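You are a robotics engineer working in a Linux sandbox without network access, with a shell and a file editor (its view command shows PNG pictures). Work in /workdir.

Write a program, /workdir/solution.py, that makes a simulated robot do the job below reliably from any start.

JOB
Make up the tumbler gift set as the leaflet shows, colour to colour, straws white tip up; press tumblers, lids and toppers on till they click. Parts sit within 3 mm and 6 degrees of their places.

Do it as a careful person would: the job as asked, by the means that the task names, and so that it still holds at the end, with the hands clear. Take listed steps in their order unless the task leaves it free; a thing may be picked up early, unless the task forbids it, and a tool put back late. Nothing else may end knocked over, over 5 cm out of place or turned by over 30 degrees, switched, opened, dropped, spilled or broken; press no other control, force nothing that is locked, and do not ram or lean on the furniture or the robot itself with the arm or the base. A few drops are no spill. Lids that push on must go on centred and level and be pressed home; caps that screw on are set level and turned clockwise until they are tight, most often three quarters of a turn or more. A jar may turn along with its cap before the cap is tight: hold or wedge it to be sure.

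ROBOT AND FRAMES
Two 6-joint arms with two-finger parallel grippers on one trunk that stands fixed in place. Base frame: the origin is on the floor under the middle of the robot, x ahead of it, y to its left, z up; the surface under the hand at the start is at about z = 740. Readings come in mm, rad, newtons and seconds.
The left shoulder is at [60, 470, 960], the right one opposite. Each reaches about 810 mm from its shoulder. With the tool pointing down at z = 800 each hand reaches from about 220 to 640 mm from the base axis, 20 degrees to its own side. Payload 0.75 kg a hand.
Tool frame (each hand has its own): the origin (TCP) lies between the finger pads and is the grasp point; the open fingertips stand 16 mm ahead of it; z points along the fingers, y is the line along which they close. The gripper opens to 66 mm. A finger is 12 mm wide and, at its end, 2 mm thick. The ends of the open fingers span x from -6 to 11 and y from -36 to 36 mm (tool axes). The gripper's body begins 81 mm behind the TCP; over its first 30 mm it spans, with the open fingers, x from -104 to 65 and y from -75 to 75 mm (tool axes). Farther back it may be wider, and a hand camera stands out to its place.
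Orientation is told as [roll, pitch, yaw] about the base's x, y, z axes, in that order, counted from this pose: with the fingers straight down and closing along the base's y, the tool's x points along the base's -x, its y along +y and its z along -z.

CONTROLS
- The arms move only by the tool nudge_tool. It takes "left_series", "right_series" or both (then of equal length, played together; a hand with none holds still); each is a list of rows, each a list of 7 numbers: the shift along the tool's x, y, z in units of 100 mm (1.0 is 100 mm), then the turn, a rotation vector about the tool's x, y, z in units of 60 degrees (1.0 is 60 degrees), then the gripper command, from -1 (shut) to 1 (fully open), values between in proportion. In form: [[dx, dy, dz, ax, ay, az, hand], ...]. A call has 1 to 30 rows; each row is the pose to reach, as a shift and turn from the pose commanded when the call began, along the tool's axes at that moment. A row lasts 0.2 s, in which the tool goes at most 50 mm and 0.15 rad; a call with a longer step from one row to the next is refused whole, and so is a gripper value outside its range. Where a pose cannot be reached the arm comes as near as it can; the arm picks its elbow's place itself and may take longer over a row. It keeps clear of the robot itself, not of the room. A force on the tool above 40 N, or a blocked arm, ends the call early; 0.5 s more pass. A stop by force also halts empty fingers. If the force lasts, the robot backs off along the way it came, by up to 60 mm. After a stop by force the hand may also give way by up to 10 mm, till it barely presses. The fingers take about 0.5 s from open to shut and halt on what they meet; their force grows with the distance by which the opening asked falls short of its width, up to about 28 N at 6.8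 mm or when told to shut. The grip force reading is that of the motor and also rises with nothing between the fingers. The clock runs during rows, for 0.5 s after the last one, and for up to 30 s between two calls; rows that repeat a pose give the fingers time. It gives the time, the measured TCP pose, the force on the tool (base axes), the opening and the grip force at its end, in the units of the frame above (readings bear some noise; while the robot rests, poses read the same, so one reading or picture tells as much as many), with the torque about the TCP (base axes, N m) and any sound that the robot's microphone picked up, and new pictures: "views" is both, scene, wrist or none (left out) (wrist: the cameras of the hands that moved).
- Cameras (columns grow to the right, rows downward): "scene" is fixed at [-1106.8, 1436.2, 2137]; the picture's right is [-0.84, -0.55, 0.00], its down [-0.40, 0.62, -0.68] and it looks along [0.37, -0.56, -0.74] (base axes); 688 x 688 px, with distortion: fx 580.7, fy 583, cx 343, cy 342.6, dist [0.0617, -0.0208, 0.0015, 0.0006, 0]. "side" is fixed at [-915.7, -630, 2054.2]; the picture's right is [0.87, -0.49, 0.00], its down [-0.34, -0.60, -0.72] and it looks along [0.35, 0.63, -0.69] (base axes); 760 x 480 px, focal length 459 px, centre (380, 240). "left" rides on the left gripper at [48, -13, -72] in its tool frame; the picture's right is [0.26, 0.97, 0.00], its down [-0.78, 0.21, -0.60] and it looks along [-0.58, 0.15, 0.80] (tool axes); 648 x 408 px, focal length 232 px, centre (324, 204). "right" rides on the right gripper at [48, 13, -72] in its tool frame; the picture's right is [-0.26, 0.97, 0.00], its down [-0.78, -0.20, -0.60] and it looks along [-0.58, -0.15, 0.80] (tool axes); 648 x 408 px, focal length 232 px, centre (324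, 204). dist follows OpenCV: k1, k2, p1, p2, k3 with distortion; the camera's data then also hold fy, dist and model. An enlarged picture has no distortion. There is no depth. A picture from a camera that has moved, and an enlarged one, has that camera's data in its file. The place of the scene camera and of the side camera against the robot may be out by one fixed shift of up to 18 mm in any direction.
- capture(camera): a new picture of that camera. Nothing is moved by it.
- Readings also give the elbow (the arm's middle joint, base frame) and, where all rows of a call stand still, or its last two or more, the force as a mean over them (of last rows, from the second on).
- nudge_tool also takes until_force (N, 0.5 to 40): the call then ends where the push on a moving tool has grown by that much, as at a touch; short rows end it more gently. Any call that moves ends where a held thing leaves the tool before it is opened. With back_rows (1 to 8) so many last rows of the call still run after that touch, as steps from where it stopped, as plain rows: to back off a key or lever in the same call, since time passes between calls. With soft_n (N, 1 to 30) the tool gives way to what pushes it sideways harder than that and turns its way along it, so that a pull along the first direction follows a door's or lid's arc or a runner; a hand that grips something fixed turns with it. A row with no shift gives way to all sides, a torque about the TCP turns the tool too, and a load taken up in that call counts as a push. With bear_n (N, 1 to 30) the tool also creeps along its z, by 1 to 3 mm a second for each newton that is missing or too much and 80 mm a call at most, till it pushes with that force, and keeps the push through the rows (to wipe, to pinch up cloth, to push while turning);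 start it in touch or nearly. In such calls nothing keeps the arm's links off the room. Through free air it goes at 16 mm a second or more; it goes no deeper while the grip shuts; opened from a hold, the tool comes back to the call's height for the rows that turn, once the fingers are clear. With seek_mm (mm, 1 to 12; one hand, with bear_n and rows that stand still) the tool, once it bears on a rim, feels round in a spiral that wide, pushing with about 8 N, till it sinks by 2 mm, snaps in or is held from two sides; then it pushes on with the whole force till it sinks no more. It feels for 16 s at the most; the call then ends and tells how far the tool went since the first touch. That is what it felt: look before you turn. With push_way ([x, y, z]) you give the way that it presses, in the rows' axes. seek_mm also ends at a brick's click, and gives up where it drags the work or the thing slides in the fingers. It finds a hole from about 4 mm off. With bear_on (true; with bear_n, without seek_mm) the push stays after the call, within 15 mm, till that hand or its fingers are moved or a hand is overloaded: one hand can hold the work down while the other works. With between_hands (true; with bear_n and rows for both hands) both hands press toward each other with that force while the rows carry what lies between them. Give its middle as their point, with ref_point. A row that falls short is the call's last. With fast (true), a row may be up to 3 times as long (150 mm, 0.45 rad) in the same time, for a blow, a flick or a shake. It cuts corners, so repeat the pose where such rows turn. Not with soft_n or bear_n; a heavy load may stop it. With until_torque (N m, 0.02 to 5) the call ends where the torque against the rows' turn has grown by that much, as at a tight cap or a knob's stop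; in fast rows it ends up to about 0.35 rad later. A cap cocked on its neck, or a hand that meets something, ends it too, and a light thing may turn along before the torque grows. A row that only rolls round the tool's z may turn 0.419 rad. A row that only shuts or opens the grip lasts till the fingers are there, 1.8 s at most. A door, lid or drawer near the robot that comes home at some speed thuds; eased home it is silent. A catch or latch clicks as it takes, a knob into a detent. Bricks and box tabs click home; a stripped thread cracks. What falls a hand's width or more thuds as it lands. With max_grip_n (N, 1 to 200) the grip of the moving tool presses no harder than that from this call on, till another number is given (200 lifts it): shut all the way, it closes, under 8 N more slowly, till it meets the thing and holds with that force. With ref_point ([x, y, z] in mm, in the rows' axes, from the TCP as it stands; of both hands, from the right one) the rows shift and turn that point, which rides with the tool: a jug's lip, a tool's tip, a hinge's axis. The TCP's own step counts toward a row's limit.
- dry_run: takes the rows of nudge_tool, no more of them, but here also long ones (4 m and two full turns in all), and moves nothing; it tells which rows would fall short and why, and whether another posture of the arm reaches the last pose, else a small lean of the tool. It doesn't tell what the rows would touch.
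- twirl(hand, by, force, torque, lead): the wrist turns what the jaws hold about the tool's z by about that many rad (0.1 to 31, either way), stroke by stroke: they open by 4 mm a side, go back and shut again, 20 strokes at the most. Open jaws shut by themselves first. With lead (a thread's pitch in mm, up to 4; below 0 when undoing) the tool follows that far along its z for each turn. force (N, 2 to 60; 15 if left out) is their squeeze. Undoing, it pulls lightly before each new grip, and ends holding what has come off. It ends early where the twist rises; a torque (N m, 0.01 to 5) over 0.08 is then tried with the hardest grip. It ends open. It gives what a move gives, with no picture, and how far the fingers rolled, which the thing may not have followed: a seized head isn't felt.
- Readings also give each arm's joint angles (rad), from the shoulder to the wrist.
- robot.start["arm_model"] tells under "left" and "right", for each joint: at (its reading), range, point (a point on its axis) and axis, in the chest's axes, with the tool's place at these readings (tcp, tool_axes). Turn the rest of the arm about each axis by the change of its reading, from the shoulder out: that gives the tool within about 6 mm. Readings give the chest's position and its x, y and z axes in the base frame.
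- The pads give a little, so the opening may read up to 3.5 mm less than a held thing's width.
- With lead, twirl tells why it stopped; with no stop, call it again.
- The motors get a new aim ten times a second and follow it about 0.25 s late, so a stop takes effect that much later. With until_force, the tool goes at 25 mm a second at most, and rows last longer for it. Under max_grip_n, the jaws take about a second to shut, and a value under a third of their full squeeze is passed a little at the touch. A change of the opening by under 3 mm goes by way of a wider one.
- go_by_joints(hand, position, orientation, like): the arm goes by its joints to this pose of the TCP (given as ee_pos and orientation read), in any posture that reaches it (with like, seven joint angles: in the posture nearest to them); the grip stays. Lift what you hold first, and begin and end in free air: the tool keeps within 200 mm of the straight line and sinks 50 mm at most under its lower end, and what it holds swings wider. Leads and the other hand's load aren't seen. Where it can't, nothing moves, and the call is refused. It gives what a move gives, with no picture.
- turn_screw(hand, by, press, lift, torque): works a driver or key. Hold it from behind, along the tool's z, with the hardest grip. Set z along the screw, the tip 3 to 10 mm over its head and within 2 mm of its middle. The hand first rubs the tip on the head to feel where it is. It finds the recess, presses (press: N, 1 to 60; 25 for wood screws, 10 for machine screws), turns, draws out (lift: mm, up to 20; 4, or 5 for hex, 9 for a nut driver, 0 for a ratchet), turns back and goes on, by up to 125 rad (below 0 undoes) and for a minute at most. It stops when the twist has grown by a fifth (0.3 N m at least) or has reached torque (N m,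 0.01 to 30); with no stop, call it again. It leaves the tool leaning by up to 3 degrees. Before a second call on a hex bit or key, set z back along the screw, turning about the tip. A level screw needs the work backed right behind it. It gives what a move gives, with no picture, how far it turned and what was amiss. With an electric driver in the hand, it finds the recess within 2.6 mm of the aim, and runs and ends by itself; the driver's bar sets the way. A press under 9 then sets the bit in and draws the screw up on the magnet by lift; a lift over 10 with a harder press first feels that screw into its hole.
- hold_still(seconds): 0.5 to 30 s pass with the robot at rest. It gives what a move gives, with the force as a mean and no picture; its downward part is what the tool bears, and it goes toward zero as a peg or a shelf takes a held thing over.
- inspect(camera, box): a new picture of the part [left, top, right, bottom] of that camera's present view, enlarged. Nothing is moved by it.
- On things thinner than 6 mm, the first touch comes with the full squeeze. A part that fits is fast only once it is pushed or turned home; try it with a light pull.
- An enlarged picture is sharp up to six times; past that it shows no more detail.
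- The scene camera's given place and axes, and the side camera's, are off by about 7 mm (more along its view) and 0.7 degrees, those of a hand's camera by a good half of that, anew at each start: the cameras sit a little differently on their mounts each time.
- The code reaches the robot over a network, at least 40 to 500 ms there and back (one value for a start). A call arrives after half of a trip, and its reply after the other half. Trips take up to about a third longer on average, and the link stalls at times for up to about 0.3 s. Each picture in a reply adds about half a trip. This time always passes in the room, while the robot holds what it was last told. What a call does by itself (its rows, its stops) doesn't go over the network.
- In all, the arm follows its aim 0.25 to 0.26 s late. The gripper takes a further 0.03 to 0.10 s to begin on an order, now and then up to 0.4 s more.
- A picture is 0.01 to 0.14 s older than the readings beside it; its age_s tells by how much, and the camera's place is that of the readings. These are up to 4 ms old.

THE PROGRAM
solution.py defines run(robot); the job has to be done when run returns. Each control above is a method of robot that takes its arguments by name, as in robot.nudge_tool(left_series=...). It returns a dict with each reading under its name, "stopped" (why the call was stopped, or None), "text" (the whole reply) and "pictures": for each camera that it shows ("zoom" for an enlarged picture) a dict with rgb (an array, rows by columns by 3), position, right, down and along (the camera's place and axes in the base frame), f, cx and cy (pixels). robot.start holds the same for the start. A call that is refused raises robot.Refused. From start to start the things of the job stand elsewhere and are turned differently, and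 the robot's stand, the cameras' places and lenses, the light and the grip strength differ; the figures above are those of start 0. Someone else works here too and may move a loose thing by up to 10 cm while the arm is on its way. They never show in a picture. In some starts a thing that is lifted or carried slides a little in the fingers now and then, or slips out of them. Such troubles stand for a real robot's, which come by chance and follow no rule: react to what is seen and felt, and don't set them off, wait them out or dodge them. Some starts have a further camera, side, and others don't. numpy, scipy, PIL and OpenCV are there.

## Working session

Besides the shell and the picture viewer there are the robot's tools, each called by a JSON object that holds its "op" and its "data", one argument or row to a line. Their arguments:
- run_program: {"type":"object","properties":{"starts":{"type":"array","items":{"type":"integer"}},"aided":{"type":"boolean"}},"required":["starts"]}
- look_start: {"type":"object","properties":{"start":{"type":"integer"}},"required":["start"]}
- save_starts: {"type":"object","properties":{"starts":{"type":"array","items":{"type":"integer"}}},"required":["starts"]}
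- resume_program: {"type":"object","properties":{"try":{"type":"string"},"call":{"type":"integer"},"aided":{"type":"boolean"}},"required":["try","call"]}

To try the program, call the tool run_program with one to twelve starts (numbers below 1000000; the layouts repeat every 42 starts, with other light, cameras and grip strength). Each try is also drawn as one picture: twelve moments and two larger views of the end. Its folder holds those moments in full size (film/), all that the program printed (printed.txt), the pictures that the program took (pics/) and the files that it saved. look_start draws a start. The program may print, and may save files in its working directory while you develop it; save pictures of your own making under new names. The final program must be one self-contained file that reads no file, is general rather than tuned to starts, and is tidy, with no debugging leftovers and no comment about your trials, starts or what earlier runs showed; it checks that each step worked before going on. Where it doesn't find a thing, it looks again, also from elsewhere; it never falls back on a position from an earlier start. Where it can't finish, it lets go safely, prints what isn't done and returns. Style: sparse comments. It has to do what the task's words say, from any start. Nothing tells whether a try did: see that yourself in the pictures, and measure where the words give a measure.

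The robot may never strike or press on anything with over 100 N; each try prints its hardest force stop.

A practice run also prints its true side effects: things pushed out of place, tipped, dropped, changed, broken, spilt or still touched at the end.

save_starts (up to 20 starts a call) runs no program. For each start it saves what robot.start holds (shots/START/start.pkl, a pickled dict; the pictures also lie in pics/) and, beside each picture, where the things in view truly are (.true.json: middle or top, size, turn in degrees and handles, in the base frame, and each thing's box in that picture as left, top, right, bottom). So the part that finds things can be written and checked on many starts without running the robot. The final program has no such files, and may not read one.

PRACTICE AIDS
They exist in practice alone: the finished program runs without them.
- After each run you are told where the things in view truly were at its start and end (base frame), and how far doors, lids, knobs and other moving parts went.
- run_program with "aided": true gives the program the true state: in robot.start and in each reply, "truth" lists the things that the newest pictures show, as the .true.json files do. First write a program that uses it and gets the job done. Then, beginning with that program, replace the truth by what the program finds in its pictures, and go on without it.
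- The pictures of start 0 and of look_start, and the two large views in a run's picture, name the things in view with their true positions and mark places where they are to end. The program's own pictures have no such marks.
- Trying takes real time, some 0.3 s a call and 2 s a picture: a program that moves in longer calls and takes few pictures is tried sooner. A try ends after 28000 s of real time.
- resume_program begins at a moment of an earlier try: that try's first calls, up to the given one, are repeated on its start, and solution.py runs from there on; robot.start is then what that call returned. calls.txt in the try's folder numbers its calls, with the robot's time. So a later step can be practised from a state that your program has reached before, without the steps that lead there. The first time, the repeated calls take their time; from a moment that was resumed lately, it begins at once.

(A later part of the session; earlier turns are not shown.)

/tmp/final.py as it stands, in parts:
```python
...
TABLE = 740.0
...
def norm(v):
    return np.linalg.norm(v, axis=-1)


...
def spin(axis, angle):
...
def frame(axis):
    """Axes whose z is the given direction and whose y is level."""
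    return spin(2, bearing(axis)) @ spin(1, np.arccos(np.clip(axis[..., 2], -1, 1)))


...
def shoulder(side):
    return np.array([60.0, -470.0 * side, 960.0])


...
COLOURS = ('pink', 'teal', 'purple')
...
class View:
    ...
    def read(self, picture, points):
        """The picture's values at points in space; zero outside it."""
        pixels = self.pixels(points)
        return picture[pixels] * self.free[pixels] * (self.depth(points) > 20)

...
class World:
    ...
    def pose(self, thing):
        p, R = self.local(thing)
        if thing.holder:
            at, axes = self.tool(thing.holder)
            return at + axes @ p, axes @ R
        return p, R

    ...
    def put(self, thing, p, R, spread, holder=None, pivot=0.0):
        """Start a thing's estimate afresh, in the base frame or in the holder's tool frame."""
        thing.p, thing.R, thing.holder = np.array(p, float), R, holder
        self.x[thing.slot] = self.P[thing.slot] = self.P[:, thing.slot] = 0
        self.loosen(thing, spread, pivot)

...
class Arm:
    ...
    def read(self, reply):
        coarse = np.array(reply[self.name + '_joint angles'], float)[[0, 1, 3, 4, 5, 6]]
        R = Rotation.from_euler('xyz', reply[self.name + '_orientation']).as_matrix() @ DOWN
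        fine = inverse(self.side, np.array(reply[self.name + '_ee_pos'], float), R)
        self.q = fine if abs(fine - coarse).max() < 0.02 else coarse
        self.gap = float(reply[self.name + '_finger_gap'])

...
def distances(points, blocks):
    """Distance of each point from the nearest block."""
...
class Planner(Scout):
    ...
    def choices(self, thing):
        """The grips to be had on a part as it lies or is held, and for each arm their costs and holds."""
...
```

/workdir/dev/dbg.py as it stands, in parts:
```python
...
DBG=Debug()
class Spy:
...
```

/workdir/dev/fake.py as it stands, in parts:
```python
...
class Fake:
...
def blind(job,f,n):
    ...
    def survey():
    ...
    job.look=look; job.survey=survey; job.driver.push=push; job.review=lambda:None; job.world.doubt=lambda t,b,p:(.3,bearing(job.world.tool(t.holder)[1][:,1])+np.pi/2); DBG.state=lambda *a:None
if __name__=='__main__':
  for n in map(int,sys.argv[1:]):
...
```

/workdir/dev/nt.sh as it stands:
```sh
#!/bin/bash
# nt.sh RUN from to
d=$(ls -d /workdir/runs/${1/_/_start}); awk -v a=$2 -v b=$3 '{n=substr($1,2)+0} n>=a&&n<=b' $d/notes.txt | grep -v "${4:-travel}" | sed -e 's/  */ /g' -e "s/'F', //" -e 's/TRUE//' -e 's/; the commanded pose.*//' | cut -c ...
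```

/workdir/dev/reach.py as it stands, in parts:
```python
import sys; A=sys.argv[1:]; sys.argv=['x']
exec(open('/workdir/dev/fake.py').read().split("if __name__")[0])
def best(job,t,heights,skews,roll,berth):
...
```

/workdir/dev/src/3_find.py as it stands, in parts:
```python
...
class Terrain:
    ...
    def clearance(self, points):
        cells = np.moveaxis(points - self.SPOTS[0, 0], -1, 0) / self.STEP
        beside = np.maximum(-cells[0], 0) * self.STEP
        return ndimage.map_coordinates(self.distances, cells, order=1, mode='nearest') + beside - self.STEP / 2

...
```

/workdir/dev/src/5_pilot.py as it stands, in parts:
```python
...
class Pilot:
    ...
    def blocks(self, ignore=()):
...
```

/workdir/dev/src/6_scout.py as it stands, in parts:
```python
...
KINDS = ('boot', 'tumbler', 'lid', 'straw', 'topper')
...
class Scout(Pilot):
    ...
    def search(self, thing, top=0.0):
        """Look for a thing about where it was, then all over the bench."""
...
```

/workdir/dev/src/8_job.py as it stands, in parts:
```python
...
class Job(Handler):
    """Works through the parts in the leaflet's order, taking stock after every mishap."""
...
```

{"op": "run_program", "data": {
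  "starts": [0,3,6,8,13,14,15,25]
}}

```text
start 0: the program ran to its end; ended at 1253 s after 556 calls; force stops 0; side effects: none; picture: runs/017_start0/film.png
truly, at the start (base frame, mm): gift stand middle [475.0, 200.0, 755.0], turned -90.0 degrees; pink boot middle [484.0, 401.0, 757.0], turned 23.0 degrees; pink straw middle [435.0, -126.0, 826.0], turned -90.0 degrees; teal boot middle [355.0, 275.0, 753.0], turned 25.0 degrees; teal straw middle [530.0, -126.0, 826.0], turned -90.0 degrees; purple boot middle [343.0, 464.0, 757.0], turned 113.0 degrees; purple straw middle [340.0, -126.0, 826.0], turned -90.0 degrees; pink skinny tumbler middle [618.0, 534.0, 805.0], turned -15.0 degrees; pink straw lid middle [530.0, -8.0, 753.0], turned -90.0 degrees; pink straw topper middle [601.0, -94.0, 752.0], turned 67.0 degrees; teal skinny tumbler middle [350.0, 582.0, 805.0], turned 171.0 degrees; teal straw lid middle [381.0, -33.0, 753.0], turned 106.0 degrees; teal straw topper middle [388.0, -309.0, 752.0], turned 125.0 degrees; purple skinny tumbler middle [477.0, 520.0, 809.0], turned -38.0 degrees; purple straw lid middle [319.0, 113.0, 749.0], turned 46.0 degrees; purple straw topper middle [577.0, 173.0, 752.0], turned 134.0 degrees
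truly, at the end (base frame, mm): gift stand middle [475.0, 200.0, 755.0], turned -90.0 degrees; pink boot middle [482.0, 286.0, 775.0], turned 54.0 degrees; pink straw middle [481.0, 285.0, 861.0], turned -77.0 degrees; teal boot middle [482.0, 199.0, 775.0], turned 24.0 degrees; teal straw middle [481.0, 200.0, 861.0], turned 19.0 degrees; purple boot middle [480.0, 114.0, 775.0], turned 114.0 degrees; purple straw middle [480.0, 113.0, 861.0], turned -61.0 degrees; pink skinny tumbler middle [482.0, 286.0, 831.0], turned -46.0 degrees; pink straw lid middle [482.0, 286.0, 897.0], turned -150.0 degrees; pink straw topper middle [482.0, 285.0, 946.0], turned 127.0 degrees; teal skinny tumbler middle [482.0, 199.0, 831.0], turned 123.0 degrees; teal straw lid middle [482.0, 199.0, 897.0], turned 106.0 degrees; teal straw topper middle [481.0, 200.0, 946.0], turned -175.0 degrees; purple skinny tumbler middle [480.0, 114.0, 831.0], turned -91.0 degrees; purple straw lid middle [480.0, 114.0, 897.0], turned 76.0 degrees; purple straw topper middle [480.0, 113.0, 946.0], turned -126.0 degrees
 not done: []
calls 556 wall 1840 sim 1252.7

start 3: the program ran to its end; ended at 1291 s after 631 calls; force stops 0; side effects: none; picture: runs/017_start3/film.png
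truly, at the start (base frame, mm): gift stand middle [463.0, 118.0, 755.0], turned 85.0 degrees; pink boot middle [447.0, 339.0, 757.0], turned -104.0 degrees; pink straw middle [435.0, -226.0, 826.0], turned -90.0 degrees; teal boot middle [530.0, 314.0, 757.0], turned -90.0 degrees; teal straw middle [530.0, -226.0, 826.0], turned -90.0 degrees; purple boot middle [349.0, 72.0, 753.0], turned -97.0 degrees; purple straw middle [340.0, -226.0, 826.0], turned -90.0 degrees; pink skinny tumbler middle [340.0, 498.0, 805.0], turned -13.0 degrees; pink straw lid middle [522.0, -153.0, 753.0], turned 2.0 degrees; pink straw topper middle [314.0, -10.0, 752.0], turned 80.0 degrees; teal skinny tumbler middle [358.0, 385.0, 809.0], turned 96.0 degrees; teal straw lid middle [408.0, -102.0, 753.0], turned -106.0 degrees; teal straw topper middle [465.0, -289.0, 752.0], turned 41.0 degrees; purple skinny tumbler middle [708.0, 429.0, 805.0], turned 39.0 degrees; purple straw lid middle [346.0, 174.0, 749.0], turned 127.0 degrees; purple straw topper middle [642.0, -167.0, 752.0], turned 82.0 degrees
truly, at the end (base frame, mm): gift stand middle [463.0, 118.0, 755.0], turned 86.0 degrees; pink boot middle [450.0, 32.0, 775.0], turned -153.0 degrees; pink straw middle [451.0, 32.0, 861.0], turned -109.0 degrees; teal boot middle [457.0, 119.0, 775.0], turned -113.0 degrees; teal straw middle [457.0, 120.0, 861.0], turned 9.0 degrees; purple boot middle [463.0, 203.0, 775.0], turned -84.0 degrees; purple straw middle [380.0, 140.0, 744.0], turned -4.0 degrees; pink skinny tumbler middle [450.0, 32.0, 831.0], turned -76.0 degrees; pink straw lid middle [450.0, 32.0, 897.0], turned 34.0 degrees; pink straw topper middle [451.0, 32.0, 946.0], turned 70.0 degrees; teal skinny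 tumbler middle [457.0, 119.0, 831.0], turned 65.0 degrees; teal straw lid middle [457.0, 119.0, 897.0], turned -106.0 degrees; teal straw topper middle [456.0, 118.0, 946.0], turned 11.0 degrees; purple skinny tumbler middle [463.0, 203.0, 831.0], turned 178.0 degrees; purple straw lid middle [463.0, 203.0, 897.0], turned -153.0 degrees; purple straw topper middle [642.0, -167.0, 752.0], turned 82.0 degrees
test drop
test drop
test drop
test drop
the purple straw is out of reach
the purple straw is out of reach
the purple straw is out of reach
the purple straw is out of reach
the purple straw is out of reach
the purple straw is out of reach
the purple straw is out of reach
the purple straw is out of reach
test drop
mixed not done: ['purple straw', 'purple topper']
calls 631 wall 1856 sim 1291.3

start 6: the program ran to its end; ended at 1324 s after 645 calls; force stops 0; side effects: none; picture: runs/017_start6/film.png
truly, at the start (base frame, mm): gift stand middle [531.0, -44.0, 755.0], turned -88.0 degrees; pink boot middle [474.0, 208.0, 757.0], turned 123.0 degrees; pink straw middle [415.0, -367.0, 826.0], turned -93.0 degrees; teal boot middle [410.0, 42.0, 753.0], turned 2.0 degrees; teal straw middle [510.0, -372.0, 826.0], turned -93.0 degrees; purple boot middle [384.0, 191.0, 757.0], turned -93.0 degrees; purple straw middle [320.0, -362.0, 826.0], turned -93.0 degrees; pink skinny tumbler middle [703.0, 322.0, 805.0], turned 69.0 degrees; pink straw lid middle [537.0, -279.0, 753.0], turned -139.0 degrees; pink straw topper middle [373.0, -27.0, 752.0], turned -3.0 degrees; teal skinny tumbler middle [316.0, 46.0, 805.0], turned 148.0 degrees; teal straw lid middle [463.0, -439.0, 749.0], turned -179.0 degrees; teal straw topper middle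 [375.0, -321.0, 756.0], turned 119.0 degrees; purple skinny tumbler middle [464.0, 353.0, 805.0], turned 126.0 degrees; purple straw lid middle [422.0, -249.0, 753.0], turned -93.0 degrees; purple straw topper middle [340.0, -124.0, 752.0], turned 129.0 degrees
truly, at the end (base frame, mm): gift stand middle [531.0, -44.0, 755.0], turned -88.0 degrees; pink boot middle [533.0, 42.0, 775.0], turned 84.0 degrees; pink straw middle [533.0, 43.0, 861.0], turned 18.0 degrees; teal boot middle [538.0, -43.0, 775.0], turned -69.0 degrees; teal straw middle [633.0, -42.0, 744.0], turned -15.0 degrees; purple boot middle [541.0, -128.0, 775.0], turned -92.0 degrees; purple straw middle [541.0, -128.0, 861.0], turned -64.0 degrees; pink skinny tumbler middle [533.0, 42.0, 831.0], turned 19.0 degrees; pink straw lid middle [533.0, 42.0, 897.0], turned -57.0 degrees; pink straw topper middle [533.0, 42.0, 946.0], turned -23.0 degrees; teal skinny tumbler middle [538.0, -43.0, 831.0], turned 128.0 degrees; teal straw lid middle [538.0, -43.0, 897.0], turned 173.0 degrees; teal straw topper middle [378.0, -330.0, 756.0], turned 119.0 degrees; purple skinny tumbler middle [541.0, -128.0, 831.0], turned 46.0 degrees; purple straw lid middle [541.0, -128.0, 897.0], turned -114.0 degrees; purple straw topper middle [541.0, -128.0, 946.0], turned 159.0 degrees
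test drop
the purple lid is out of reach
the purple lid is out of reach
the purple lid is out of reach
test drop
the teal straw is out of reach
the teal straw is out of reach
the teal straw is out of reach
the teal straw is out of reach
the teal straw is out of reach
the teal straw is out of reach
the teal straw is out of reach
the teal straw is out of reach
test drop
mixed not done: ['teal straw', 'teal topper']
calls 645 wall 1943 sim 1324.3

start 8: the program ran to its end; ended at 1358 s after 654 calls; force stops 0; side effects: none; picture: runs/017_start8/film.png
truly, at the start (base frame, mm): gift stand middle [483.0, 95.0, 755.0], turned -92.0 degrees; pink boot middle [357.0, 154.0, 753.0], turned 133.0 degrees; pink straw middle [435.0, -226.0, 826.0], turned -90.0 degrees; teal boot middle [413.0, 345.0, 757.0], turned -134.0 degrees; teal straw middle [530.0, -226.0, 826.0], turned -90.0 degrees; purple boot middle [362.0, 496.0, 753.0], turned 170.0 degrees; purple straw middle [340.0, -226.0, 826.0], turned -90.0 degrees; pink skinny tumbler middle [590.0, 224.0, 805.0], turned -171.0 degrees; pink straw lid middle [351.0, 45.0, 749.0], turned 57.0 degrees; pink straw topper middle [630.0, -281.0, 752.0], turned 66.0 degrees; teal skinny tumbler middle [325.0, 324.0, 809.0], turned -77.0 degrees; teal straw lid middle [475.0, -367.0, 749.0], turned 10.0 degrees; teal straw topper middle [373.0, -40.0, 752.0], turned 146.0 degrees; purple skinny tumbler middle [516.0, 415.0, 809.0], turned -30.0 degrees; purple straw lid middle [428.0, -167.0, 753.0], turned 75.0 degrees; purple straw topper middle [581.0, 48.0, 752.0], turned 60.0 degrees
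truly, at the end (base frame, mm): gift stand middle [483.0, 95.0, 755.0], turned -92.0 degrees; pink boot middle [493.0, 182.0, 775.0], turned 164.0 degrees; pink straw middle [492.0, 182.0, 861.0], turned -79.0 degrees; teal boot middle [488.0, 96.0, 775.0], turned 141.0 degrees; teal straw middle [488.0, 96.0, 861.0], turned 0.0 degrees; purple boot middle [486.0, 10.0, 775.0], turned -172.0 degrees; purple straw middle [486.0, 9.0, 861.0], turned -123.0 degrees; pink skinny tumbler middle [493.0, 182.0, 831.0], turned 169.0 degrees; pink straw lid middle [493.0, 182.0, 897.0], turned -128.0 degrees; pink straw topper middle [492.0, 182.0, 946.0], turned 136.0 degrees; teal skinny tumbler middle [488.0, 96.0, 831.0], turned -87.0 degrees; teal straw lid middle [488.0, 96.0, 897.0], turned 95.0 degrees; teal straw topper middle [488.0, 96.0, 946.0], turned 176.0 degrees; purple skinny tumbler middle [486.0, 10.0, 831.0], turned -71.0 degrees; purple straw lid middle [486.0, 10.0, 897.0], turned 7.0 degrees; purple straw topper middle [486.0, 9.0, 946.0], turned 21.0 degrees
test drop
test drop
test drop
mixed not done: []
calls 654 wall 2001 sim 1358.2

start 13: the program ran to its end; ended at 1564 s after 646 calls; force stops 0; side effects: none; picture: runs/017_start13/film.png
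truly, at the start (base frame, mm): gift stand middle [523.0, 99.0, 755.0], turned -112.0 degrees; pink boot middle [352.0, 324.0, 757.0], turned 140.0 degrees; pink straw middle [435.0, -226.0, 826.0], turned -90.0 degrees; teal boot middle [512.0, 312.0, 757.0], turned 93.0 degrees; teal straw middle [530.0, -226.0, 826.0], turned -90.0 degrees; purple boot middle [638.0, 418.0, 753.0], turned 165.0 degrees; purple straw middle [340.0, -226.0, 826.0], turned -90.0 degrees; pink skinny tumbler middle [322.0, 508.0, 805.0], turned -176.0 degrees; pink straw lid middle [495.0, -144.0, 753.0], turned -68.0 degrees; pink straw topper middle [715.0, -266.0, 752.0], turned -71.0 degrees; teal skinny tumbler middle [360.0, 161.0, 805.0], turned 134.0 degrees; teal straw lid middle [328.0, -36.0, 749.0], turned 47.0 degrees; teal straw topper middle [345.0, -297.0, 752.0], turned -166.0 degrees; purple skinny tumbler middle [422.0, 509.0, 805.0], turned -131.0 degrees; purple straw lid middle [549.0, -279.0, 751.0], turned -93.0 degrees; purple straw topper middle [469.0, -300.0, 752.0], turned 30.0 degrees
truly, at the end (base frame, mm): gift stand middle [523.0, 99.0, 755.0], turned -112.0 degrees; pink boot middle [560.0, 177.0, 775.0], turned 119.0 degrees; pink straw middle [560.0, 177.0, 861.0], turned 150.0 degrees; teal boot middle [529.0, 97.0, 775.0], turned 72.0 degrees; teal straw middle [528.0, 97.0, 861.0], turned 120.0 degrees; purple boot middle [497.0, 16.0, 775.0], turned 125.0 degrees; purple straw middle [498.0, 15.0, 861.0], turned -51.0 degrees; pink skinny tumbler middle [560.0, 177.0, 831.0], turned 143.0 degrees; pink straw lid middle [560.0, 177.0, 897.0], turned -35.0 degrees; pink straw topper middle [560.0, 177.0, 946.0], turned -20.0 degrees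; teal skinny tumbler middle [529.0, 97.0, 831.0], turned 143.0 degrees; teal straw lid middle [529.0, 97.0, 897.0], turned 67.0 degrees; teal straw topper middle [529.0, 97.0, 946.0], turned -137.0 degrees; purple skinny tumbler middle [497.0, 16.0, 831.0], turned -152.0 degrees; purple straw lid middle [497.0, 16.0, 897.0], turned 96.0 degrees; purple straw topper middle [497.0, 16.0, 946.0], turned 110.0 degrees
the pink lid is not where it was
 not done: []
calls 646 wall 2206 sim 1563.3

start 14: the program ran to its end; ended at 1163 s after 626 calls; force stops 0; side effects: none; picture: runs/017_start14/film.png
truly, at the start (base frame, mm): gift stand middle [475.0, 200.0, 755.0], turned -90.0 degrees; pink boot middle [430.0, 448.0, 757.0], turned -150.0 degrees; pink straw middle [435.0, -126.0, 826.0], turned -90.0 degrees; teal boot middle [582.0, 264.0, 753.0], turned -84.0 degrees; teal straw middle [530.0, -126.0, 826.0], turned -90.0 degrees; purple boot middle [318.0, 274.0, 753.0], turned 172.0 degrees; purple straw middle [340.0, -126.0, 826.0], turned -90.0 degrees; pink skinny tumbler middle [477.0, 588.0, 805.0], turned -139.0 degrees; pink straw lid middle [591.0, 66.0, 749.0], turned -58.0 degrees; pink straw topper middle [574.0, -196.0, 752.0], turned -47.0 degrees; teal skinny tumbler middle [542.0, 441.0, 809.0], turned -44.0 degrees; teal straw lid middle [632.0, -67.0, 749.0], turned -160.0 degrees; teal straw topper middle [382.0, 165.0, 752.0], turned -157.0 degrees; purple skinny tumbler middle [358.0, 595.0, 805.0], turned -24.0 degrees; purple straw lid middle [310.0, 93.0, 749.0], turned -15.0 degrees; purple straw topper middle [433.0, -197.0, 752.0], turned -85.0 degrees
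truly, at the end (base frame, mm): gift stand middle [475.0, 200.0, 755.0], turned -90.0 degrees; pink boot middle [482.0, 286.0, 775.0], turned 152.0 degrees; pink straw middle [483.0, 285.0, 861.0], turned -31.0 degrees; teal boot middle [481.0, 201.0, 775.0], turned -104.0 degrees; teal straw middle [481.0, 200.0, 861.0], turned 10.0 degrees; purple boot middle [482.0, 114.0, 775.0], turned 172.0 degrees; purple straw middle [481.0, 113.0, 861.0], turned -66.0 degrees; pink skinny tumbler middle [482.0, 286.0, 831.0], turned -178.0 degrees; pink straw lid middle [482.0, 286.0, 897.0], turned -78.0 degrees; pink straw topper middle [483.0, 285.0, 946.0], turned 23.0 degrees; teal skinny tumbler middle [481.0, 201.0, 831.0], turned -80.0 degrees; teal straw lid middle [481.0, 201.0, 897.0], turned -96.0 degrees; teal straw topper middle [481.0, 200.0, 946.0], turned -97.0 degrees; purple skinny tumbler middle [482.0, 114.0, 831.0], turned -85.0 degrees; purple straw lid middle [482.0, 114.0, 897.0], turned 5.0 degrees; purple straw topper middle [482.0, 114.0, 946.0], turned -45.0 degrees
the purple straw does not go in
 not done: []
calls 626 wall 1797 sim 1162.6

start 15: the program ran to its end; ended at 1260 s after 606 calls; force stops 0; side effects: none; picture: runs/017_start15/film.png
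truly, at the start (base frame, mm): gift stand middle [484.0, 116.0, 755.0], turned -90.0 degrees; pink boot middle [447.0, 353.0, 757.0], turned 22.0 degrees; pink straw middle [435.0, -226.0, 826.0], turned -90.0 degrees; teal boot middle [349.0, 100.0, 753.0], turned 0.0 degrees; teal straw middle [530.0, -226.0, 826.0], turned -90.0 degrees; purple boot middle [340.0, 314.0, 757.0], turned -90.0 degrees; purple straw middle [340.0, -226.0, 826.0], turned -90.0 degrees; pink skinny tumbler middle [336.0, 496.0, 805.0], turned 141.0 degrees; pink straw lid middle [327.0, -314.0, 749.0], turned 3.0 degrees; pink straw topper middle [480.0, -317.0, 752.0], turned 161.0 degrees; teal skinny tumbler middle [347.0, 395.0, 809.0], turned 52.0 degrees; teal straw lid middle [310.0, 1.0, 749.0], turned -89.0 degrees; teal straw topper middle [412.0, -329.0, 752.0], turned -49.0 degrees; purple skinny tumbler middle [312.0, 221.0, 805.0], turned 108.0 degrees; purple straw lid middle [700.0, -248.0, 749.0], turned -106.0 degrees; purple straw topper middle [590.0, 28.0, 752.0], turned 42.0 degrees
truly, at the end (base frame, mm): gift stand middle [484.0, 116.0, 755.0], turned -90.0 degrees; pink boot middle [490.0, 202.0, 775.0], turned -17.0 degrees; pink straw middle [490.0, 201.0, 861.0], turned 150.0 degrees; teal boot middle [490.0, 115.0, 775.0], turned 11.0 degrees; teal straw middle [489.0, 115.0, 861.0], turned 10.0 degrees; purple boot middle [491.0, 29.0, 775.0], turned -77.0 degrees; purple straw middle [490.0, 29.0, 861.0], turned -19.0 degrees; pink skinny tumbler middle [490.0, 202.0, 831.0], turned 111.0 degrees; pink straw lid middle [490.0, 202.0, 897.0], turned 53.0 degrees; pink straw topper middle [490.0, 201.0, 946.0], turned -129.0 degrees; teal skinny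 tumbler middle [490.0, 115.0, 831.0], turned 22.0 degrees; teal straw lid middle [490.0, 115.0, 897.0], turned -69.0 degrees; teal straw topper middle [489.0, 115.0, 946.0], turned 1.0 degrees; purple skinny tumbler middle [491.0, 29.0, 831.0], turned 118.0 degrees; purple straw lid middle [491.0, 29.0, 897.0], turned -86.0 degrees; purple straw topper middle [490.0, 29.0, 946.0], turned 23.0 degrees
 not done: []
calls 606 wall 1947 sim 1260.3

start 25: the program ran to its end; ended at 955 s after 515 calls; force stops 0; side effects: none; picture: runs/017_start25/film.png
truly, at the start (base frame, mm): gift stand middle [508.0, 14.0, 755.0], turned 0.0 degrees; pink boot middle [493.0, 148.0, 753.0], turned 81.0 degrees; pink straw middle [485.0, -276.0, 826.0], turned -90.0 degrees; teal boot middle [364.0, 160.0, 753.0], turned 82.0 degrees; teal straw middle [580.0, -276.0, 826.0], turned -90.0 degrees; purple boot middle [762.0, 379.0, 753.0], turned 132.0 degrees; purple straw middle [390.0, -276.0, 826.0], turned -90.0 degrees; pink skinny tumbler middle [545.0, 341.0, 809.0], turned -145.0 degrees; pink straw lid middle [589.0, -201.0, 753.0], turned -141.0 degrees; pink straw topper middle [334.0, -6.0, 752.0], turned 11.0 degrees; teal skinny tumbler middle [447.0, 360.0, 809.0], turned 167.0 degrees; teal straw lid middle [525.0, -408.0, 749.0], turned 172.0 degrees; teal straw topper middle [445.0, -74.0, 752.0], turned -154.0 degrees; purple skinny tumbler middle [502.0, 446.0, 805.0], turned -176.0 degrees; purple straw lid middle [498.0, -222.0, 753.0], turned -69.0 degrees; purple straw topper middle [610.0, -280.0, 756.0], turned -2.0 degrees
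truly, at the end (base frame, mm): gift stand middle [509.0, 14.0, 755.0], turned 0.0 degrees; pink boot middle [422.0, 21.0, 775.0], turned 72.0 degrees; pink straw middle [421.0, 21.0, 861.0], turned -30.0 degrees; teal boot middle [509.0, 21.0, 775.0], turned 40.0 degrees; teal straw middle [508.0, 21.0, 861.0], turned -2.0 degrees; purple boot middle [595.0, 21.0, 775.0], turned 122.0 degrees; purple straw middle [595.0, 21.0, 861.0], turned 40.0 degrees; pink skinny tumbler middle [422.0, 21.0, 831.0], turned 176.0 degrees; pink straw lid middle [422.0, 21.0, 897.0], turned -61.0 degrees; pink straw topper middle [422.0, 21.0, 946.0], turned 1.0 degrees; teal skinny tumbler middle [509.0, 21.0, 831.0], turned 138.0 degrees; teal straw lid middle [509.0, 21.0, 897.0], turned -98.0 degrees; teal straw topper middle [509.0, 21.0, 946.0], turned 149.0 degrees; purple skinny tumbler middle [595.0, 21.0, 831.0], turned -156.0 degrees; purple straw lid middle [595.0, 21.0, 897.0], turned 26.0 degrees; purple straw topper middle [595.0, 21.0, 946.0], turned 58.0 degrees
 not done: []
calls 515 wall 1506 sim 955.2
```

```bash
cd /workdir; grep -c "" /dev/null; for d in runs/01[3-7]_*; do n=$(grep -e "left the tool" -e "slipped out" -e "dropped [a-z]* [a-z]* \[" $d/notes.txt | cut -c1-110 | head -4); [ -n "$n" ] && echo "$d: $n"; done; echo; dev/nt.sh 017_3 330 480 travel | grep -v -e "  look" -e servo -e "pose merit" | cut -c1-200 | head -80
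```

```text
0
runs/013_start26: [184]    TEXT stopped in row 8 (left hand): the held thing left the tool; the commanded pose is now the measur
[184] MISHAP purple tumbler: the left arm was stopped: stopped in row 8 (left hand): the held thing left the t
[186] dropped purple tumbler [712.1 303.8 771.9]
[481]    TEXT stopped in row 15 (right hand): the held thing left the tool; the commanded pose is now the meas
runs/017_start3: [146] dropped pink tumbler [498.1 286.  823. ]
[236] dropped purple tumbler [432.7 262.  816.1]
[294] dropped test flip [ 372. -318.  892.]
[298] dropped pink lid [ 377.6 -306.2  900. ]
runs/017_start6: [314] dropped test flip [ 462. -276.  892.]
[318] dropped purple lid [ 474.  -283.1  897.3]
[441] dropped teal straw [536.9 -45.2 937.6]
[557] dropped pink topper [332.1  32.6 795.3]
runs/017_start8: [252] dropped purple lid [ 425.4 -167.3  946.8]
[340] dropped test flip [402. 330. 862.]
[344] dropped pink lid [394.5 317.4 868.8]
[433] dropped teal straw [ 453.  -146.2  973.3]

[331] look r f232 pink tumbler 109 0.79 1 | pink lid 59 0.98 0
[331] observe doubt 0.9 at -138
[333] look r f414 pink tumbler 117 0.90 1 | pink lid 67 0.94 0
[334] look l f801 pink tumbler 167 0.88 4 | pink lid 45 0.91 0
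[336] look r f400 pink tumbler 97 0.84 0 | pink lid 65 0.97 0
[337] look l f848 pink tumbler 113 0.88 2 | pink lid 45 1.00 5
[338] above est off [-0.6 -0.6 10.5] lean [0.1 0.3] ([-2.6, -3.3, -2.6], 33.5) 51.2 
[339] in est off [ 1.5 -0.2 2.3] lean [-0.1 0.1] ([6.1, 6.6, -0.1], 32.8) 51.2 
[340] TEXT None ['heard: snap']
[340] down est off [1.2 0.8 0.1] lean [-0.2 -0.3] click ([-1.5, -1.6, -1.7], 33.2) 51.2 
[344] look r f436 pink tumbler 35 0.80 1 | pink lid 68 0.94 0
[345] look l f853 pink tumbler 55 0.87 1 | pink lid 81 0.99 1
[345] left est off [-0. 0.1 -0.1] lean [-0.2 -0. ] click ([5.0, 7.7, 1.0], 0.0) 66.1 
[345] home? pink lid aside 0.1 high -0.1 lean 0.2 True [-0. 0.1 8.9]
[345] teal lid: left cost 1.0 tilt 30 yaw -40 h 17 axis z 1.00 skew 0 None None
[348] look l f446 teal lid 86 0.98 0
[350] look l f404 teal lid 86 0.94 0
[352] look l f376 teal lid 86 0.88 0
[353] gap 52.6 ([1.5, -4.2, -0.5], 32.7)
[355] look l f232 teal lid 62 0.97 2
[355] held cost 0.8 tilt 30 h 17 None None None
[357] look l f232 teal tumbler 100 0.76 0 | teal lid 61 0.95 0
[357] observe doubt 0.8 at 147
[359] look l f422 teal tumbler 112 0.80 1 | teal lid 67 0.85 0
[360] look r f807 teal tumbler 160 0.91 2 | teal lid 43 0.95 1
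[362] look l f406 teal tumbler 99 0.72 1 | teal lid 66 0.79 0
[363] look r f848 teal tumbler 109 0.89 2 | teal lid 39 1.00 0
[364] above est off [ 0.8 -0.2 11.7] lean [-0.1 -0.1] ([2.8, -1.9, -1.3], 32.9) 52.6 
[365] in est off [-0.4 -0.1 1.1] lean [ 0.1 -0.1] ([0.3, 0.8, -1.0], 32.8) 52.6 
[366] TEXT None ['heard: snap']
[366] down est off [ 0.8 -0.4 0.6] lean [-0.1 0.2] click ([4.5, -3.3, 0.6], 32.9) 52.6 
[370] look l f447 teal tumbler 34 0.74 2 | teal lid 69 0.88 0
[371] look r f853 teal tumbler 47 0.83 1 | teal lid 77 1.00 1
[371] left est off [-0.1 0.1 0. ] lean [-0.1 0.1] click ([-3.2, 2.0, -2.1], 0.1) 66.0 
[371] home? teal lid aside 0.1 high 0.0 lean 0.1 True [-0.1 0.1 9. ]
[371] purple lid: left cost 1.0 tilt -0 yaw -110 h 15 axis z 1.00 skew 0 None None
[374] look l f511 purple lid 86 0.80 0
[376] look l f434 purple lid 86 0.83 0
[378] look l f380 purple lid 84 0.86 0
[379] gap 53.2 ([-1.6, 2.6, -0.9], 33.1)
[381] look l f232 purple lid 64 0.91 0
[381] held cost 0.2 tilt 0 h 14 None None None
[384] look l f232 purple tumbler 37 0.38 1 !! | purple lid 58 0.95 0
[384] observe doubt 1.1 at 148
[386] look l f460 purple tumbler 44 0.39 1 !! | purple lid 72 0.90 0
[387] look r f985 purple tumbler 169 0.83 1 | purple lid 57 0.81 1
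[389] look l f433 purple tumbler 31 0.35 1 !! | purple lid 75 0.84 0
[390] look r f1074 purple tumbler 117 0.81 1 | purple lid 56 0.89 0
[392] above est off [-0.8 0.3 11.3] lean [ 0.2 -0. ] ([1.6, -1.2, -0.8], 32.9) 53.2 
[393] in est off [-0.1 -0.7 1.7] lean [0.1 0. ] ([3.4, -2.6, -0.9], 32.8) 53.2 
[394] TEXT None ['heard: snap']
[394] down est off [ 0.9 -0.1 0.5] lean [-0. 0.] click ([3.0, -1.7, -1.0], 33.1) 53.2 
[398] look l f519 purple tumbler 0 0.00 0 !! | purple lid 73 1.00 0
[399] look r f1086 purple tumbler 57 0.77 0 | purple lid 84 0.94 0
[399] left est off [ 0. -0. -0.1] lean [-0.4 -0.1] click ([-2.9, 0.4, -1.4], 0.1) 65.9 
[399] home? purple lid aside 0.0 high -0.1 lean 0.4 True [-0. -0. 8.9]
[399] pink straw: right cost 2.1 tilt 40 yaw 70 h 153 axis z 1.00 skew 0 None None
[402] look r f434 pink straw 64 1.00 0
[404] look r f399 pink straw 77 1.00 1
[406] look r f380 pink straw 85 0.84 1
[407] gap 6.5 ([-2.5, -1.2, -0.1], 33.3)
[409] look r f232 pink straw 36 1.00 1
[409] held cost 0.8 tilt 40 h 153 None None None
[411] look r f232 pink lid 0 0.00 0 !! | pink straw 36 1.00 0
[411] observe doubt 5.7 at -137
[413] look r f525 pink lid 0 0.00 0 !! | pink straw 47 1.00 0
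[414] look l f812 pink lid 80 0.99 0 | pink straw 35 1.00 2
[416] look r f506 pink lid 0 0.00 0 !! | pink straw 48 1.00 0
[417] look l f932 pink lid 77 1.00 0 | pink straw 24 1.00 0
[419] above est off [ -0.1 1.1 132. ] lean [ 0. -0.] ([6.4, 9.1, 3.4], 32.7) 6.5 
[420] in est off [ 0.5 0.9 120.2] lean [-0. -0.1] ([10.8, 13.7, 3.8], 32.7) 6.5 
[421] down est off [ 1.3 -0.2 -0.1] lean [-0.3 -0.3] ([-3.4, -1.4, -0.9], 32.8) 6.5 
[424] look r f429 pink lid 49 0.96 1 | pink straw 55 0.96 0
[425] look l f1080 pink lid 79 0.99 1 | pink straw 56 0.98 0
[425] left est off [ 1.2 -0.2 0.3] lean [-0.3 0.2] ([-2.3, -2.8, -1.8], 0.0) 24.3 
[425] home? pink straw aside 0.6 high 0.3 lean 0.4 False [ 0.7 0.1 82.8]
[425] teal straw: right cost 6.0 tilt 60 yaw -60 h 153 axis z 1.00 skew 0 None None
[428] look r f336 teal straw 53 0.77 1
[430] look r f341 teal straw 59 0.64 0
[432] look r f351 teal straw 82 0.88 1
```

View /workdir/runs/017_start3/film.png

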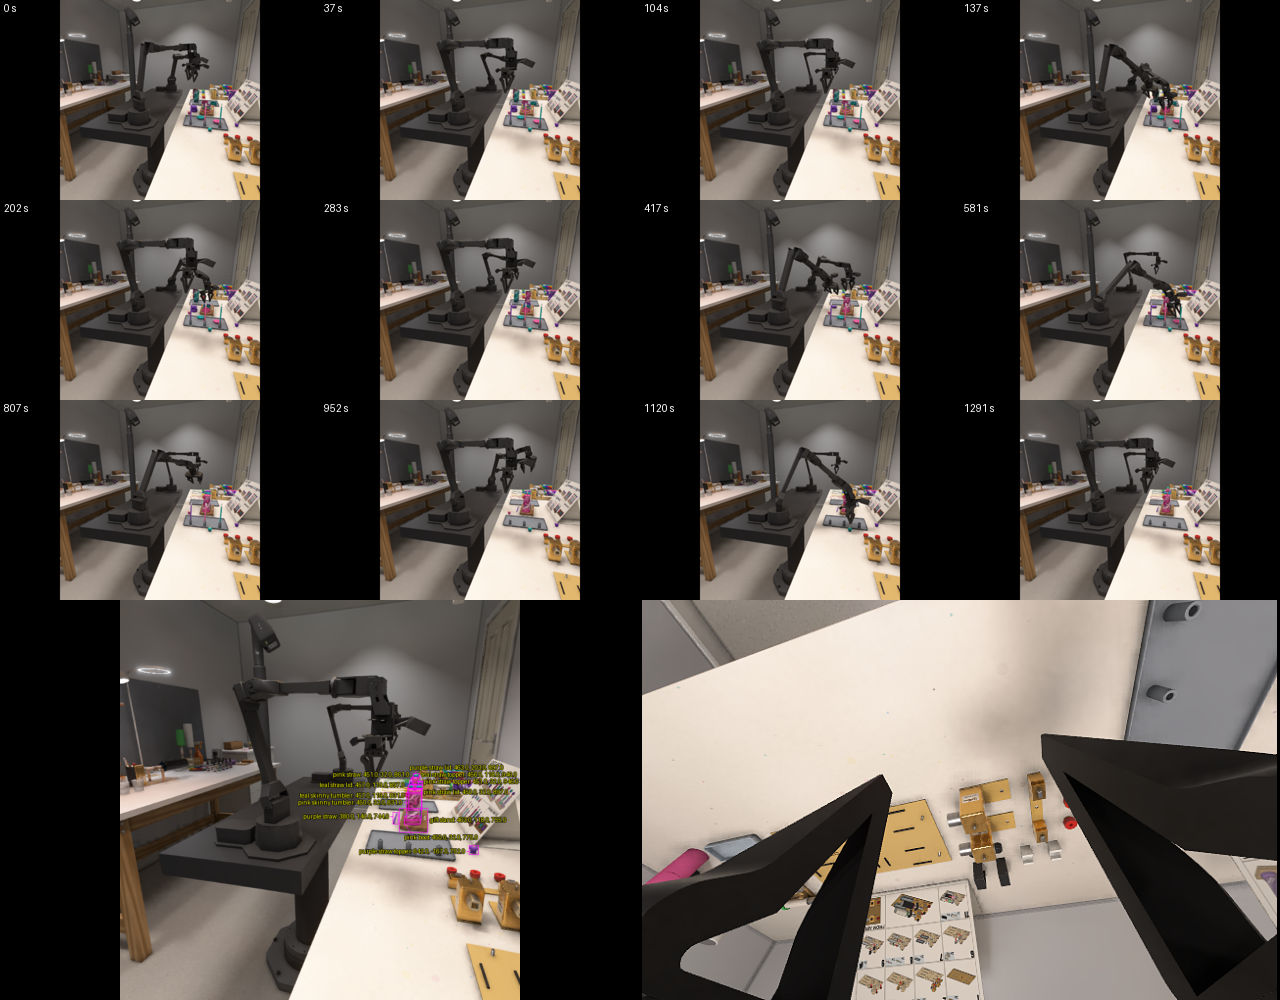

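```bash
cd /workdir; python3 dev/sm.py 017_14 | tail -9; n=$(grep "does not go in" runs/017_start14/notes.txt | sed 's/^\[\([0-9]*\)\].*/\1/'); dev/nt.sh 017_14 $((n-50)) $((n+30)) travel | cut -c1-170
```

```text
364 pu stra l c0.4 t30 o5.4 A A o3.5 A
      [402] purple straw: the purple straw does not go in o5.0 A
420 te stra l c5.8 t60 o5.2 o1.5 A
452 pi stra l c2.4 t40 o6.2 o1.3 A
485 pu topp r c2.3 t9 VIA
501 pu topp l c0.0 t10 o1.6 A SNAP
534 te topp l c2.0 t-10 o1.8 o1.0 A SNAP
565 pi topp r c2.3 t10 VIA
583 pi topp l c0.0 t10 o1.2 A SNAP
[352] look r f927 pink tumbler 160 0.83 1 | pink lid 58 0.95 1
[354] look l f461 pink tumbler 73 0.70 3 | pink lid 66 1.00 0
[355] look r f1039 pink tumbler 104 0.92 2 | pink lid 56 0.98 0
[356] servo [ 1.4 0.2 -0.2]
[357] servo [-0.2 0.4 0.4]
[357] above est off [-0.2 0.4 11.9] lean [ 0.1 -0. ] ([-1.3, 0.1, -0.6], 31.3) 53.1 
[358] in est off [1.1 0. 2.4] lean [-0.1 -0. ] ([-0.2, -0.1, -0.8], 31.3) 53.1 
[359] TEXT None ['heard: snap']
[359] down est off [ 0.7 -0.4 -0.2] lean [-0.3 0.1] click ([3.2, 0.7, 1.0], 31.0) 53.1 
[363] look l f525 pink tumbler 18 0.50 0 | pink lid 81 0.99 1
[364] look r f1043 pink tumbler 44 0.93 5 | pink lid 85 1.00 3
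[364] left est off [ 0. -0.4 0.1] lean [-0. -0.3] click ([4.5, -1.6, 0.2], 0.1) 65.6 
[364] home? pink lid aside 0.4 high 0.1 lean 0.3 True [ 0. -0.4 9.1]
[364] purple straw: left cost 0.4 tilt 30 yaw -60 h 152 axis z 1.00 skew 0 None None
[367] look l f514 purple straw 83 1.00 1
[369] look l f461 purple straw 93 0.99 0
[369] servo [-0.5 -0.9 -0.7]
[371] look l f422 purple straw 97 0.96 0
[371] servo [ 0.4 -1.4 0. ]
[372] gap 6.8 ([-0.9, 3.0, 0.1], 30.4)
[374] look l f232 purple straw 50 1.00 0
[374] held cost 0.2 tilt 30 h 152 None None None
[376] look l f232 purple lid 6 1.00 0 !! | purple straw 51 0.94 0
[376] observe doubt 5.4 at 147
[378] look l f666 purple lid 14 1.00 1 | purple straw 45 0.93 0
[379] look r f801 purple lid 80 0.99 0 | purple straw 35 0.97 1
[381] look l f639 purple lid 16 1.00 0 | purple straw 42 0.95 0
[382] look r f900 purple lid 78 0.97 0 | purple straw 27 1.00 21
[383] servo [ 0.4 0.4 -0.4]
[383] above est off [ 0.4 0.7 131.1] lean [ 0. -0.1] ([0.3, -0.4, -1.9], 31.3) 6.8 
[384] in est off [ 2.8 -0.5 127.6] lean [-0.7 0.4] ([-1.8, 3.0, -0.2], 30.8) 6.8 
[386] look l f232 purple lid 8 1.00 0 | purple straw 45 0.98 0
[388] look l f642 purple lid 20 1.00 0 | purple straw 38 1.00 0
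[389] look r f927 purple lid 79 1.00 1 | purple straw 25 0.96 0
[390] servo [ 0.6 0. -0. ]
[390] above est off [ 0.9 -0.2 131.5] lean [-0.1 0.1] ([-1.5, 1.8, -2.1], 30.8) 6.8 
[391] in est off [ 3.1 -1.6 127.4] lean [-0.7 0.5] ([5.7, -3.8, 4.7], 30.5) 6.8 
[393] look l f232 purple lid 8 1.00 0 | purple straw 44 0.98 0
[393] observe doubt 3.5 at 148
[395] look l f644 purple lid 14 1.00 0 | purple straw 44 1.00 0
[396] look r f892 purple lid 77 0.97 1 | purple straw 30 1.00 0
[398] look l f642 purple lid 21 1.00 0 | purple straw 38 1.00 0
[399] look r f956 purple lid 77 0.99 0 | purple straw 25 1.00 0
[400] servo [ 0.9 -0.6 0.6]
[401] servo [ 0.3 0.1 -0. ]
[401] above est off [ 0.3 -0.1 131.5] lean [-0. 0.1] ([3.1, -2.8, 1.5], 31.0) 6.8 
[402] in est off [ 1.7 0.2 126.4] lean [-0.6 0.4] ([-3.2, 2.7, -1.5], 31.2) 6.8 
[402] MISHAP purple straw: the purple straw does not go in
[404] held cost 0.3 tilt 30 h 152 None None None
[407] look l f232 purple lid 2 0.00 0 !! | purple straw 48 0.96 0
[407] observe doubt 5.0 at 148
[409] look l f658 purple lid 8 1.00 0 | purple straw 47 0.94 0
[410] look r f790 purple lid 80 1.00 0 | purple straw 34 1.00 0
[412] look l f642 purple lid 19 1.00 0 | purple straw 40 0.95 0
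[413] look r f909 purple lid 78 0.97 0 | purple straw 27 0.93 0
[414] servo [-0.6 0.7 -0.4]
[414] above est off [ -0.5 0.7 131.1] lean [-0. -0.] ([-0.4, 0.6, -1.3], 30.7) 6.8 
[415] in est off [ -0.3 0.2 122.1] lean [-0. -0.2] ([-6.4, 5.7, -4.4], 30.5) 6.8 
[416] down est off [ 2.1 -0.7 -0.1] lean [-0.1 0.2] ([1.5, 0.5, -0.8], 30.9) 6.8 
[419] look l f487 purple lid 60 0.93 0 | purple straw 55 1.00 0
[420] look r f1086 purple lid 81 0.98 0 | purple straw 56 0.54 0
[420] left est off [ 1. -0.5 0.2] lean [-0.3 -0.1] ([4.9, -5.6, -0.2], 0.0) 23.6 
[420] home? purple straw aside 0.8 high 0.2 lean 0.3 False [ 0.7 -0.6 82.6]
[420] teal straw: left cost 5.8 tilt 60 yaw -60 h 153 axis z 1.00 skew 0 None None
[423] look l f368 teal straw 54 0.83 0
[425] look l f382 teal straw 60 0.65 1
[425] servo [ 1.3 0.7 -0.2]
[427] look l f386 teal straw 76 0.72 0
[427] servo [ 0.5 -0.5 2.5]
[428] gap 6.9 ([2.4, -3.8, 0.6], 30.7)
[432] look l f232 teal straw 40 0.90 2
[432] held cost 4.7 tilt 64 h 156 None None None
```

```bash
cd /workdir; grep -e MISHAP -e located -e dropped -e "purple lid:" -e "straw:" runs/017_start6/notes.txt | cut -c1-170 | head -40;  grep -e MISHAP -e located -e dropped  runs/017_start3/notes.txt | cut -c1-170 | head -40
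```

```text
[302] purple lid: right cost 0.4 tilt 10 yaw 30 h 16 axis z 1.00 skew 0 None None
[314] dropped test flip [ 462. -276.  892.]
[317] MISHAP purple lid: test drop
[318] dropped purple lid [ 474.  -283.1  897.3]
[335] located purple lid [ 372.3 -313.6  770.9] [ 32.  -88.2 -34.7] None
[335] purple lid: right cost 17.3 tilt -140 yaw -250 h 13 axis z -0.35 skew 0 None [300.   0. 930.]
[356] MISHAP purple lid: the purple lid is out of reach
[358] MISHAP purple lid: the purple lid is out of reach
[359] MISHAP purple lid: the purple lid is out of reach
[381] located purple lid [351.  246.1 770.2] [ 71.3 -70.1  -0.4] None
[381] purple lid: left cost 15.0 tilt 50 yaw -45 h 13 axis z -0.00 skew 0 [426. -30. 742.] None
[397] purple lid: right cost 0.2 tilt 20 yaw 40 h 16 axis z 1.00 skew 0 None None
[427] teal straw: right cost 2.0 tilt 40 yaw -20 h 153 axis z 1.00 skew 0 None None
[437] dropped test 24 26 [ 536.4  -54.4 1100.1]
[440] MISHAP teal straw: test drop
[441] dropped teal straw [536.9 -45.2 937.6]
[451] located teal straw NOT None
[471] located teal straw [632.  -41.6 743.1] [25.6 96.7  0.3] None
[471] MISHAP teal straw: the teal straw is out of reach
[473] MISHAP teal straw: the teal straw is out of reach
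[475] MISHAP teal straw: the teal straw is out of reach
[477] MISHAP teal straw: the teal straw is out of reach
[479] MISHAP teal straw: the teal straw is out of reach
[481] MISHAP teal straw: the teal straw is out of reach
[483] MISHAP teal straw: the teal straw is out of reach
[485] MISHAP teal straw: the teal straw is out of reach
[487] pink straw: right cost 5.7 tilt 60 yaw -90 h 153 axis z 1.00 skew 0 None None
[518] purple straw: right cost 0.8 tilt 30 yaw 0 h 152 axis z 1.00 skew 0 None None
[553] dropped test 9 28 [352.1   9.3 831.9]
[556] MISHAP pink topper: test drop
[557] dropped pink topper [332.1  32.6 795.3]
[578] located pink topper [357.4 -10.4 753.9] [  0.5  -0.2 100. ] None
[142] dropped test 12 23 [485.8 331.3 935.9]
[145] MISHAP pink tumbler: test drop
[146] dropped pink tumbler [498.1 286.  823. ]
[163] located pink tumbler [472.3 363.9 808.3] [ -0.5   0.  100. ] None
[232] dropped test 22 30 [467.3 276.5 938.9]
[235] MISHAP purple tumbler: test drop
[236] dropped purple tumbler [432.7 262.  816.1]
[253] located purple tumbler [483.5 380.7 769.7] [-8.5 99.6 -0.4] None
[294] dropped test flip [ 372. -318.  892.]
[297] MISHAP pink lid: test drop
[298] dropped pink lid [ 377.6 -306.2  900. ]
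[316] located pink lid [ 342.3 -402.2  748.8] [ -0.2   0.  100. ] None
[468] dropped test 24 36 [ 398.6   69.6 1046. ]
[471] MISHAP purple straw: test drop
[472] dropped purple straw [397.9 126.8 895.9]
[493] located purple straw [378.3 142.2 743.9] [ 6.6 99.8 -0.2] None
[493] MISHAP purple straw: the purple straw is out of reach
[495] MISHAP purple straw: the purple straw is out of reach
[497] MISHAP purple straw: the purple straw is out of reach
[499] MISHAP purple straw: the purple straw is out of reach
[501] MISHAP purple straw: the purple straw is out of reach
[503] MISHAP purple straw: the purple straw is out of reach
[505] MISHAP purple straw: the purple straw is out of reach
[507] MISHAP purple straw: the purple straw is out of reach
[551] dropped test 7 35 [ 460.4 -290.9  824.5]
[554] MISHAP teal topper: test drop
[555] dropped teal topper [ 426.1 -304.8  795.1]
[572] located teal topper [ 461.7 -289.1  754.1] [ -0.8  -0.2 100. ] None
```

```bash
cd /workdir; cat > /tmp/a.py <<'E'
import re,glob,numpy as np
rows=[]
for d in sorted(glob.glob('/workdir/runs/01[4-7]_*')):
    ab=None
    for l in open(d+'/notes.txt'):
        m=re.search(r'^\[(\d+)\]\s+(above|in) est off \[([^\]]*)\]',l)
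        if not m: continue
        v=np.array(m[3].split(),float)
        if v[2]<100: continue
        if m[2]=='above': ab=v
        else: rows.append((d[-11:],int(m[1]),ab,v))
ok=[r for r in rows if r[3][2]<125.7]; bad=[r for r in rows if r[3][2]>=125.7]
print(len(ok),len(bad))
for r in bad: print(r[0],r[1],r[2],r[3])
A=np.array([r[2] for r in ok]);B=np.array([r[3] for r in ok])
print(np.percentile(np.linalg.norm(A[:,:2],axis=1),[50,90]),np.percentile(np.linalg.norm(B[:,:2],axis=1),[50,90]),np.percentile(B[:,2],[10,50,90,100]),(B-A).mean(0),(B-A).std(0))
E
python3 /tmp/a.py
```

```text
82 12
014_start11 377 [  0.5   1.4 132.6] [  1.2  -1.2 126.6]
015_start22 367 [  0.2  -1.4 131.7] [  1.5  -1.  126. ]
/016_start0 344 [  0.3  -0.7 130.1] [  2.5  -1.5 126.2]
016_start16 417 [  0.5  -0.6 131.3] [  1.8  -2.1 125.8]
016_start20 331 [  1.   -0.9 130.9] [  0.9   1.1 125.8]
016_start20 340 [1.200e+00 1.000e-01 1.318e+02] [  1.1   2.4 126.9]
016_start24 357 [  1.   -0.4 131.2] [ -0.8  -0.9 125.8]
016_start24 365 [  0.5   0.8 131.7] [  0.   -0.4 126.3]
017_start13 448 [  1.5  -0.3 131.6] [  1.5  -3.  126.9]
017_start14 384 [  0.4   0.7 131.1] [  2.8  -0.5 127.6]
017_start14 391 [  0.9  -0.2 131.5] [  3.1  -1.6 127.4]
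017_start14 402 [ 3.000e-01 -1.000e-01  1.315e+02] [  1.7   0.2 126.4]
[0.88288552 1.34235563] [1.         1.61523965] [121.  122.9 124.4 125.4] [ 0.08536585 -0.03902439 -8.75      ] [1.12944212 1.07621243 1.54748025]
```

```bash
cd /workdir; export OMP_NUM_THREADS=1 OPENBLAS_NUM_THREADS=1; cat > dev/cov.py <<'E'
import sys,os
exec(open('/workdir/dev/fake.py').read().split("if __name__")[0])
DBG.note=lambda *a:None
def setup(n,kind):
    f=Fake(n); job=Job(Spy(f)); blind(job,f,n); job.survey(); w=job.world
    for k in KINDS[:KINDS.index(kind)]:
        for c in COLOURS:
            t=job.parts[k,c]; w.put(t,job.seat(t),np.eye(3),[.1]*6); t.seated=True
    return job
def cases(job,kind,n,N):
    rng=np.random.default_rng(n); w=job.world; t=job.parts[kind,'teal']; out=[]
    while len(out)<N:
        seat=job.seat(job.parts[kind,COLOURS[rng.integers(3)]]); a=spin(2,rng.uniform(0,7))[:,0]
        p=np.r_[seat[:2]+rng.normal(size=2)*85,TABLE+t.radius]
        pts=p+np.outer(np.linspace(-.5,.5,9),a)*t.height
        if distances(pts,job.blocks([t])).min()>t.radius and pts[:,0].min()>260 and job.terrain.clearance(pts).min()>-12: out.append((p,a))
    return t,out
if __name__=='__main__':
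    kind=sys.argv[1]; tot=[]
    for n in map(int,sys.argv[2:]):
        job=setup(n,kind); t,cs=cases(job,kind,n,20); w=job.world; res=[]
        for p,a in cs:
            w.put(t,p-a*t.height/2,frame(a),[.1]*6); c=min(c.min() for c,_ in job.choices(t)[1].values()); res.append(c)
            if not np.isfinite(c):
                s,R=w.pose(job.stand); print('   fail',p[:2].round(),a[:2].round(1),'rel',((p-s)@R)[:2].round(),'dist',min(norm((p-shoulder(k))[:2]) for k in(1,-1)).round())
        print(n,w.pose(job.stand)[0],np.round(res)); tot+=res
    print('coverage',np.isfinite(tot).mean())
E
(python3 dev/cov.py straw 0 3 6 > /tmp/c1.txt & python3 dev/cov.py straw 13 25 20 > /tmp/c2.txt; wait); cat /tmp/c1.txt /tmp/c2.txt
```

```text
0 [481. 200. 740.] [ 5.  3.  3.  4.  4.  3.  4. 10.  4.  3.  3.  4.  3.  6.  3.  3.  5.  3.  3.  5.]
3 [457.  118.5 740. ] [ 3.  4.  4.  4.  3.  3.  4.  6.  3.  4.  3.  5.  4.  4.  4.  5. 23.  4.  4.  3.]
6 [537.  -43.8 740. ] [ 4.  3.  4.  4. 16.  4.  5.  4.  4.  3.  4.  3.  4. 13.  3.  4.  7.  3.  4.  3.]
coverage 1.0
   fail [783. 269.] [ 0.1 -1. ] rel [-255.  171.] dist 750.0
13 [528.6  96.8 740. ] [ 8.  4.  4.  3.  3. inf  3.  3.  3.  4.  4.  4.  4.  4.  4.  3.  4.  3.  3.  3.]
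   fail [690.  30.] [ 0. -1.] rel [182.  10.] dist 768.0
25 [508.  20. 740.] [ 3. 14.  3.  5.  4.  8.  5.  3.  4.  4. 15. inf  4.  4.  3.  3.  4.  3.  7.  3.]
20 [473.75  52.13 740.  ] [16.  3.  8.  4.  3.  3.  4.  4.  7.  4.  4.  4.  4.  3.  5.  3.  3.  3.  4.  8.]
coverage 0.9666666666666667
```

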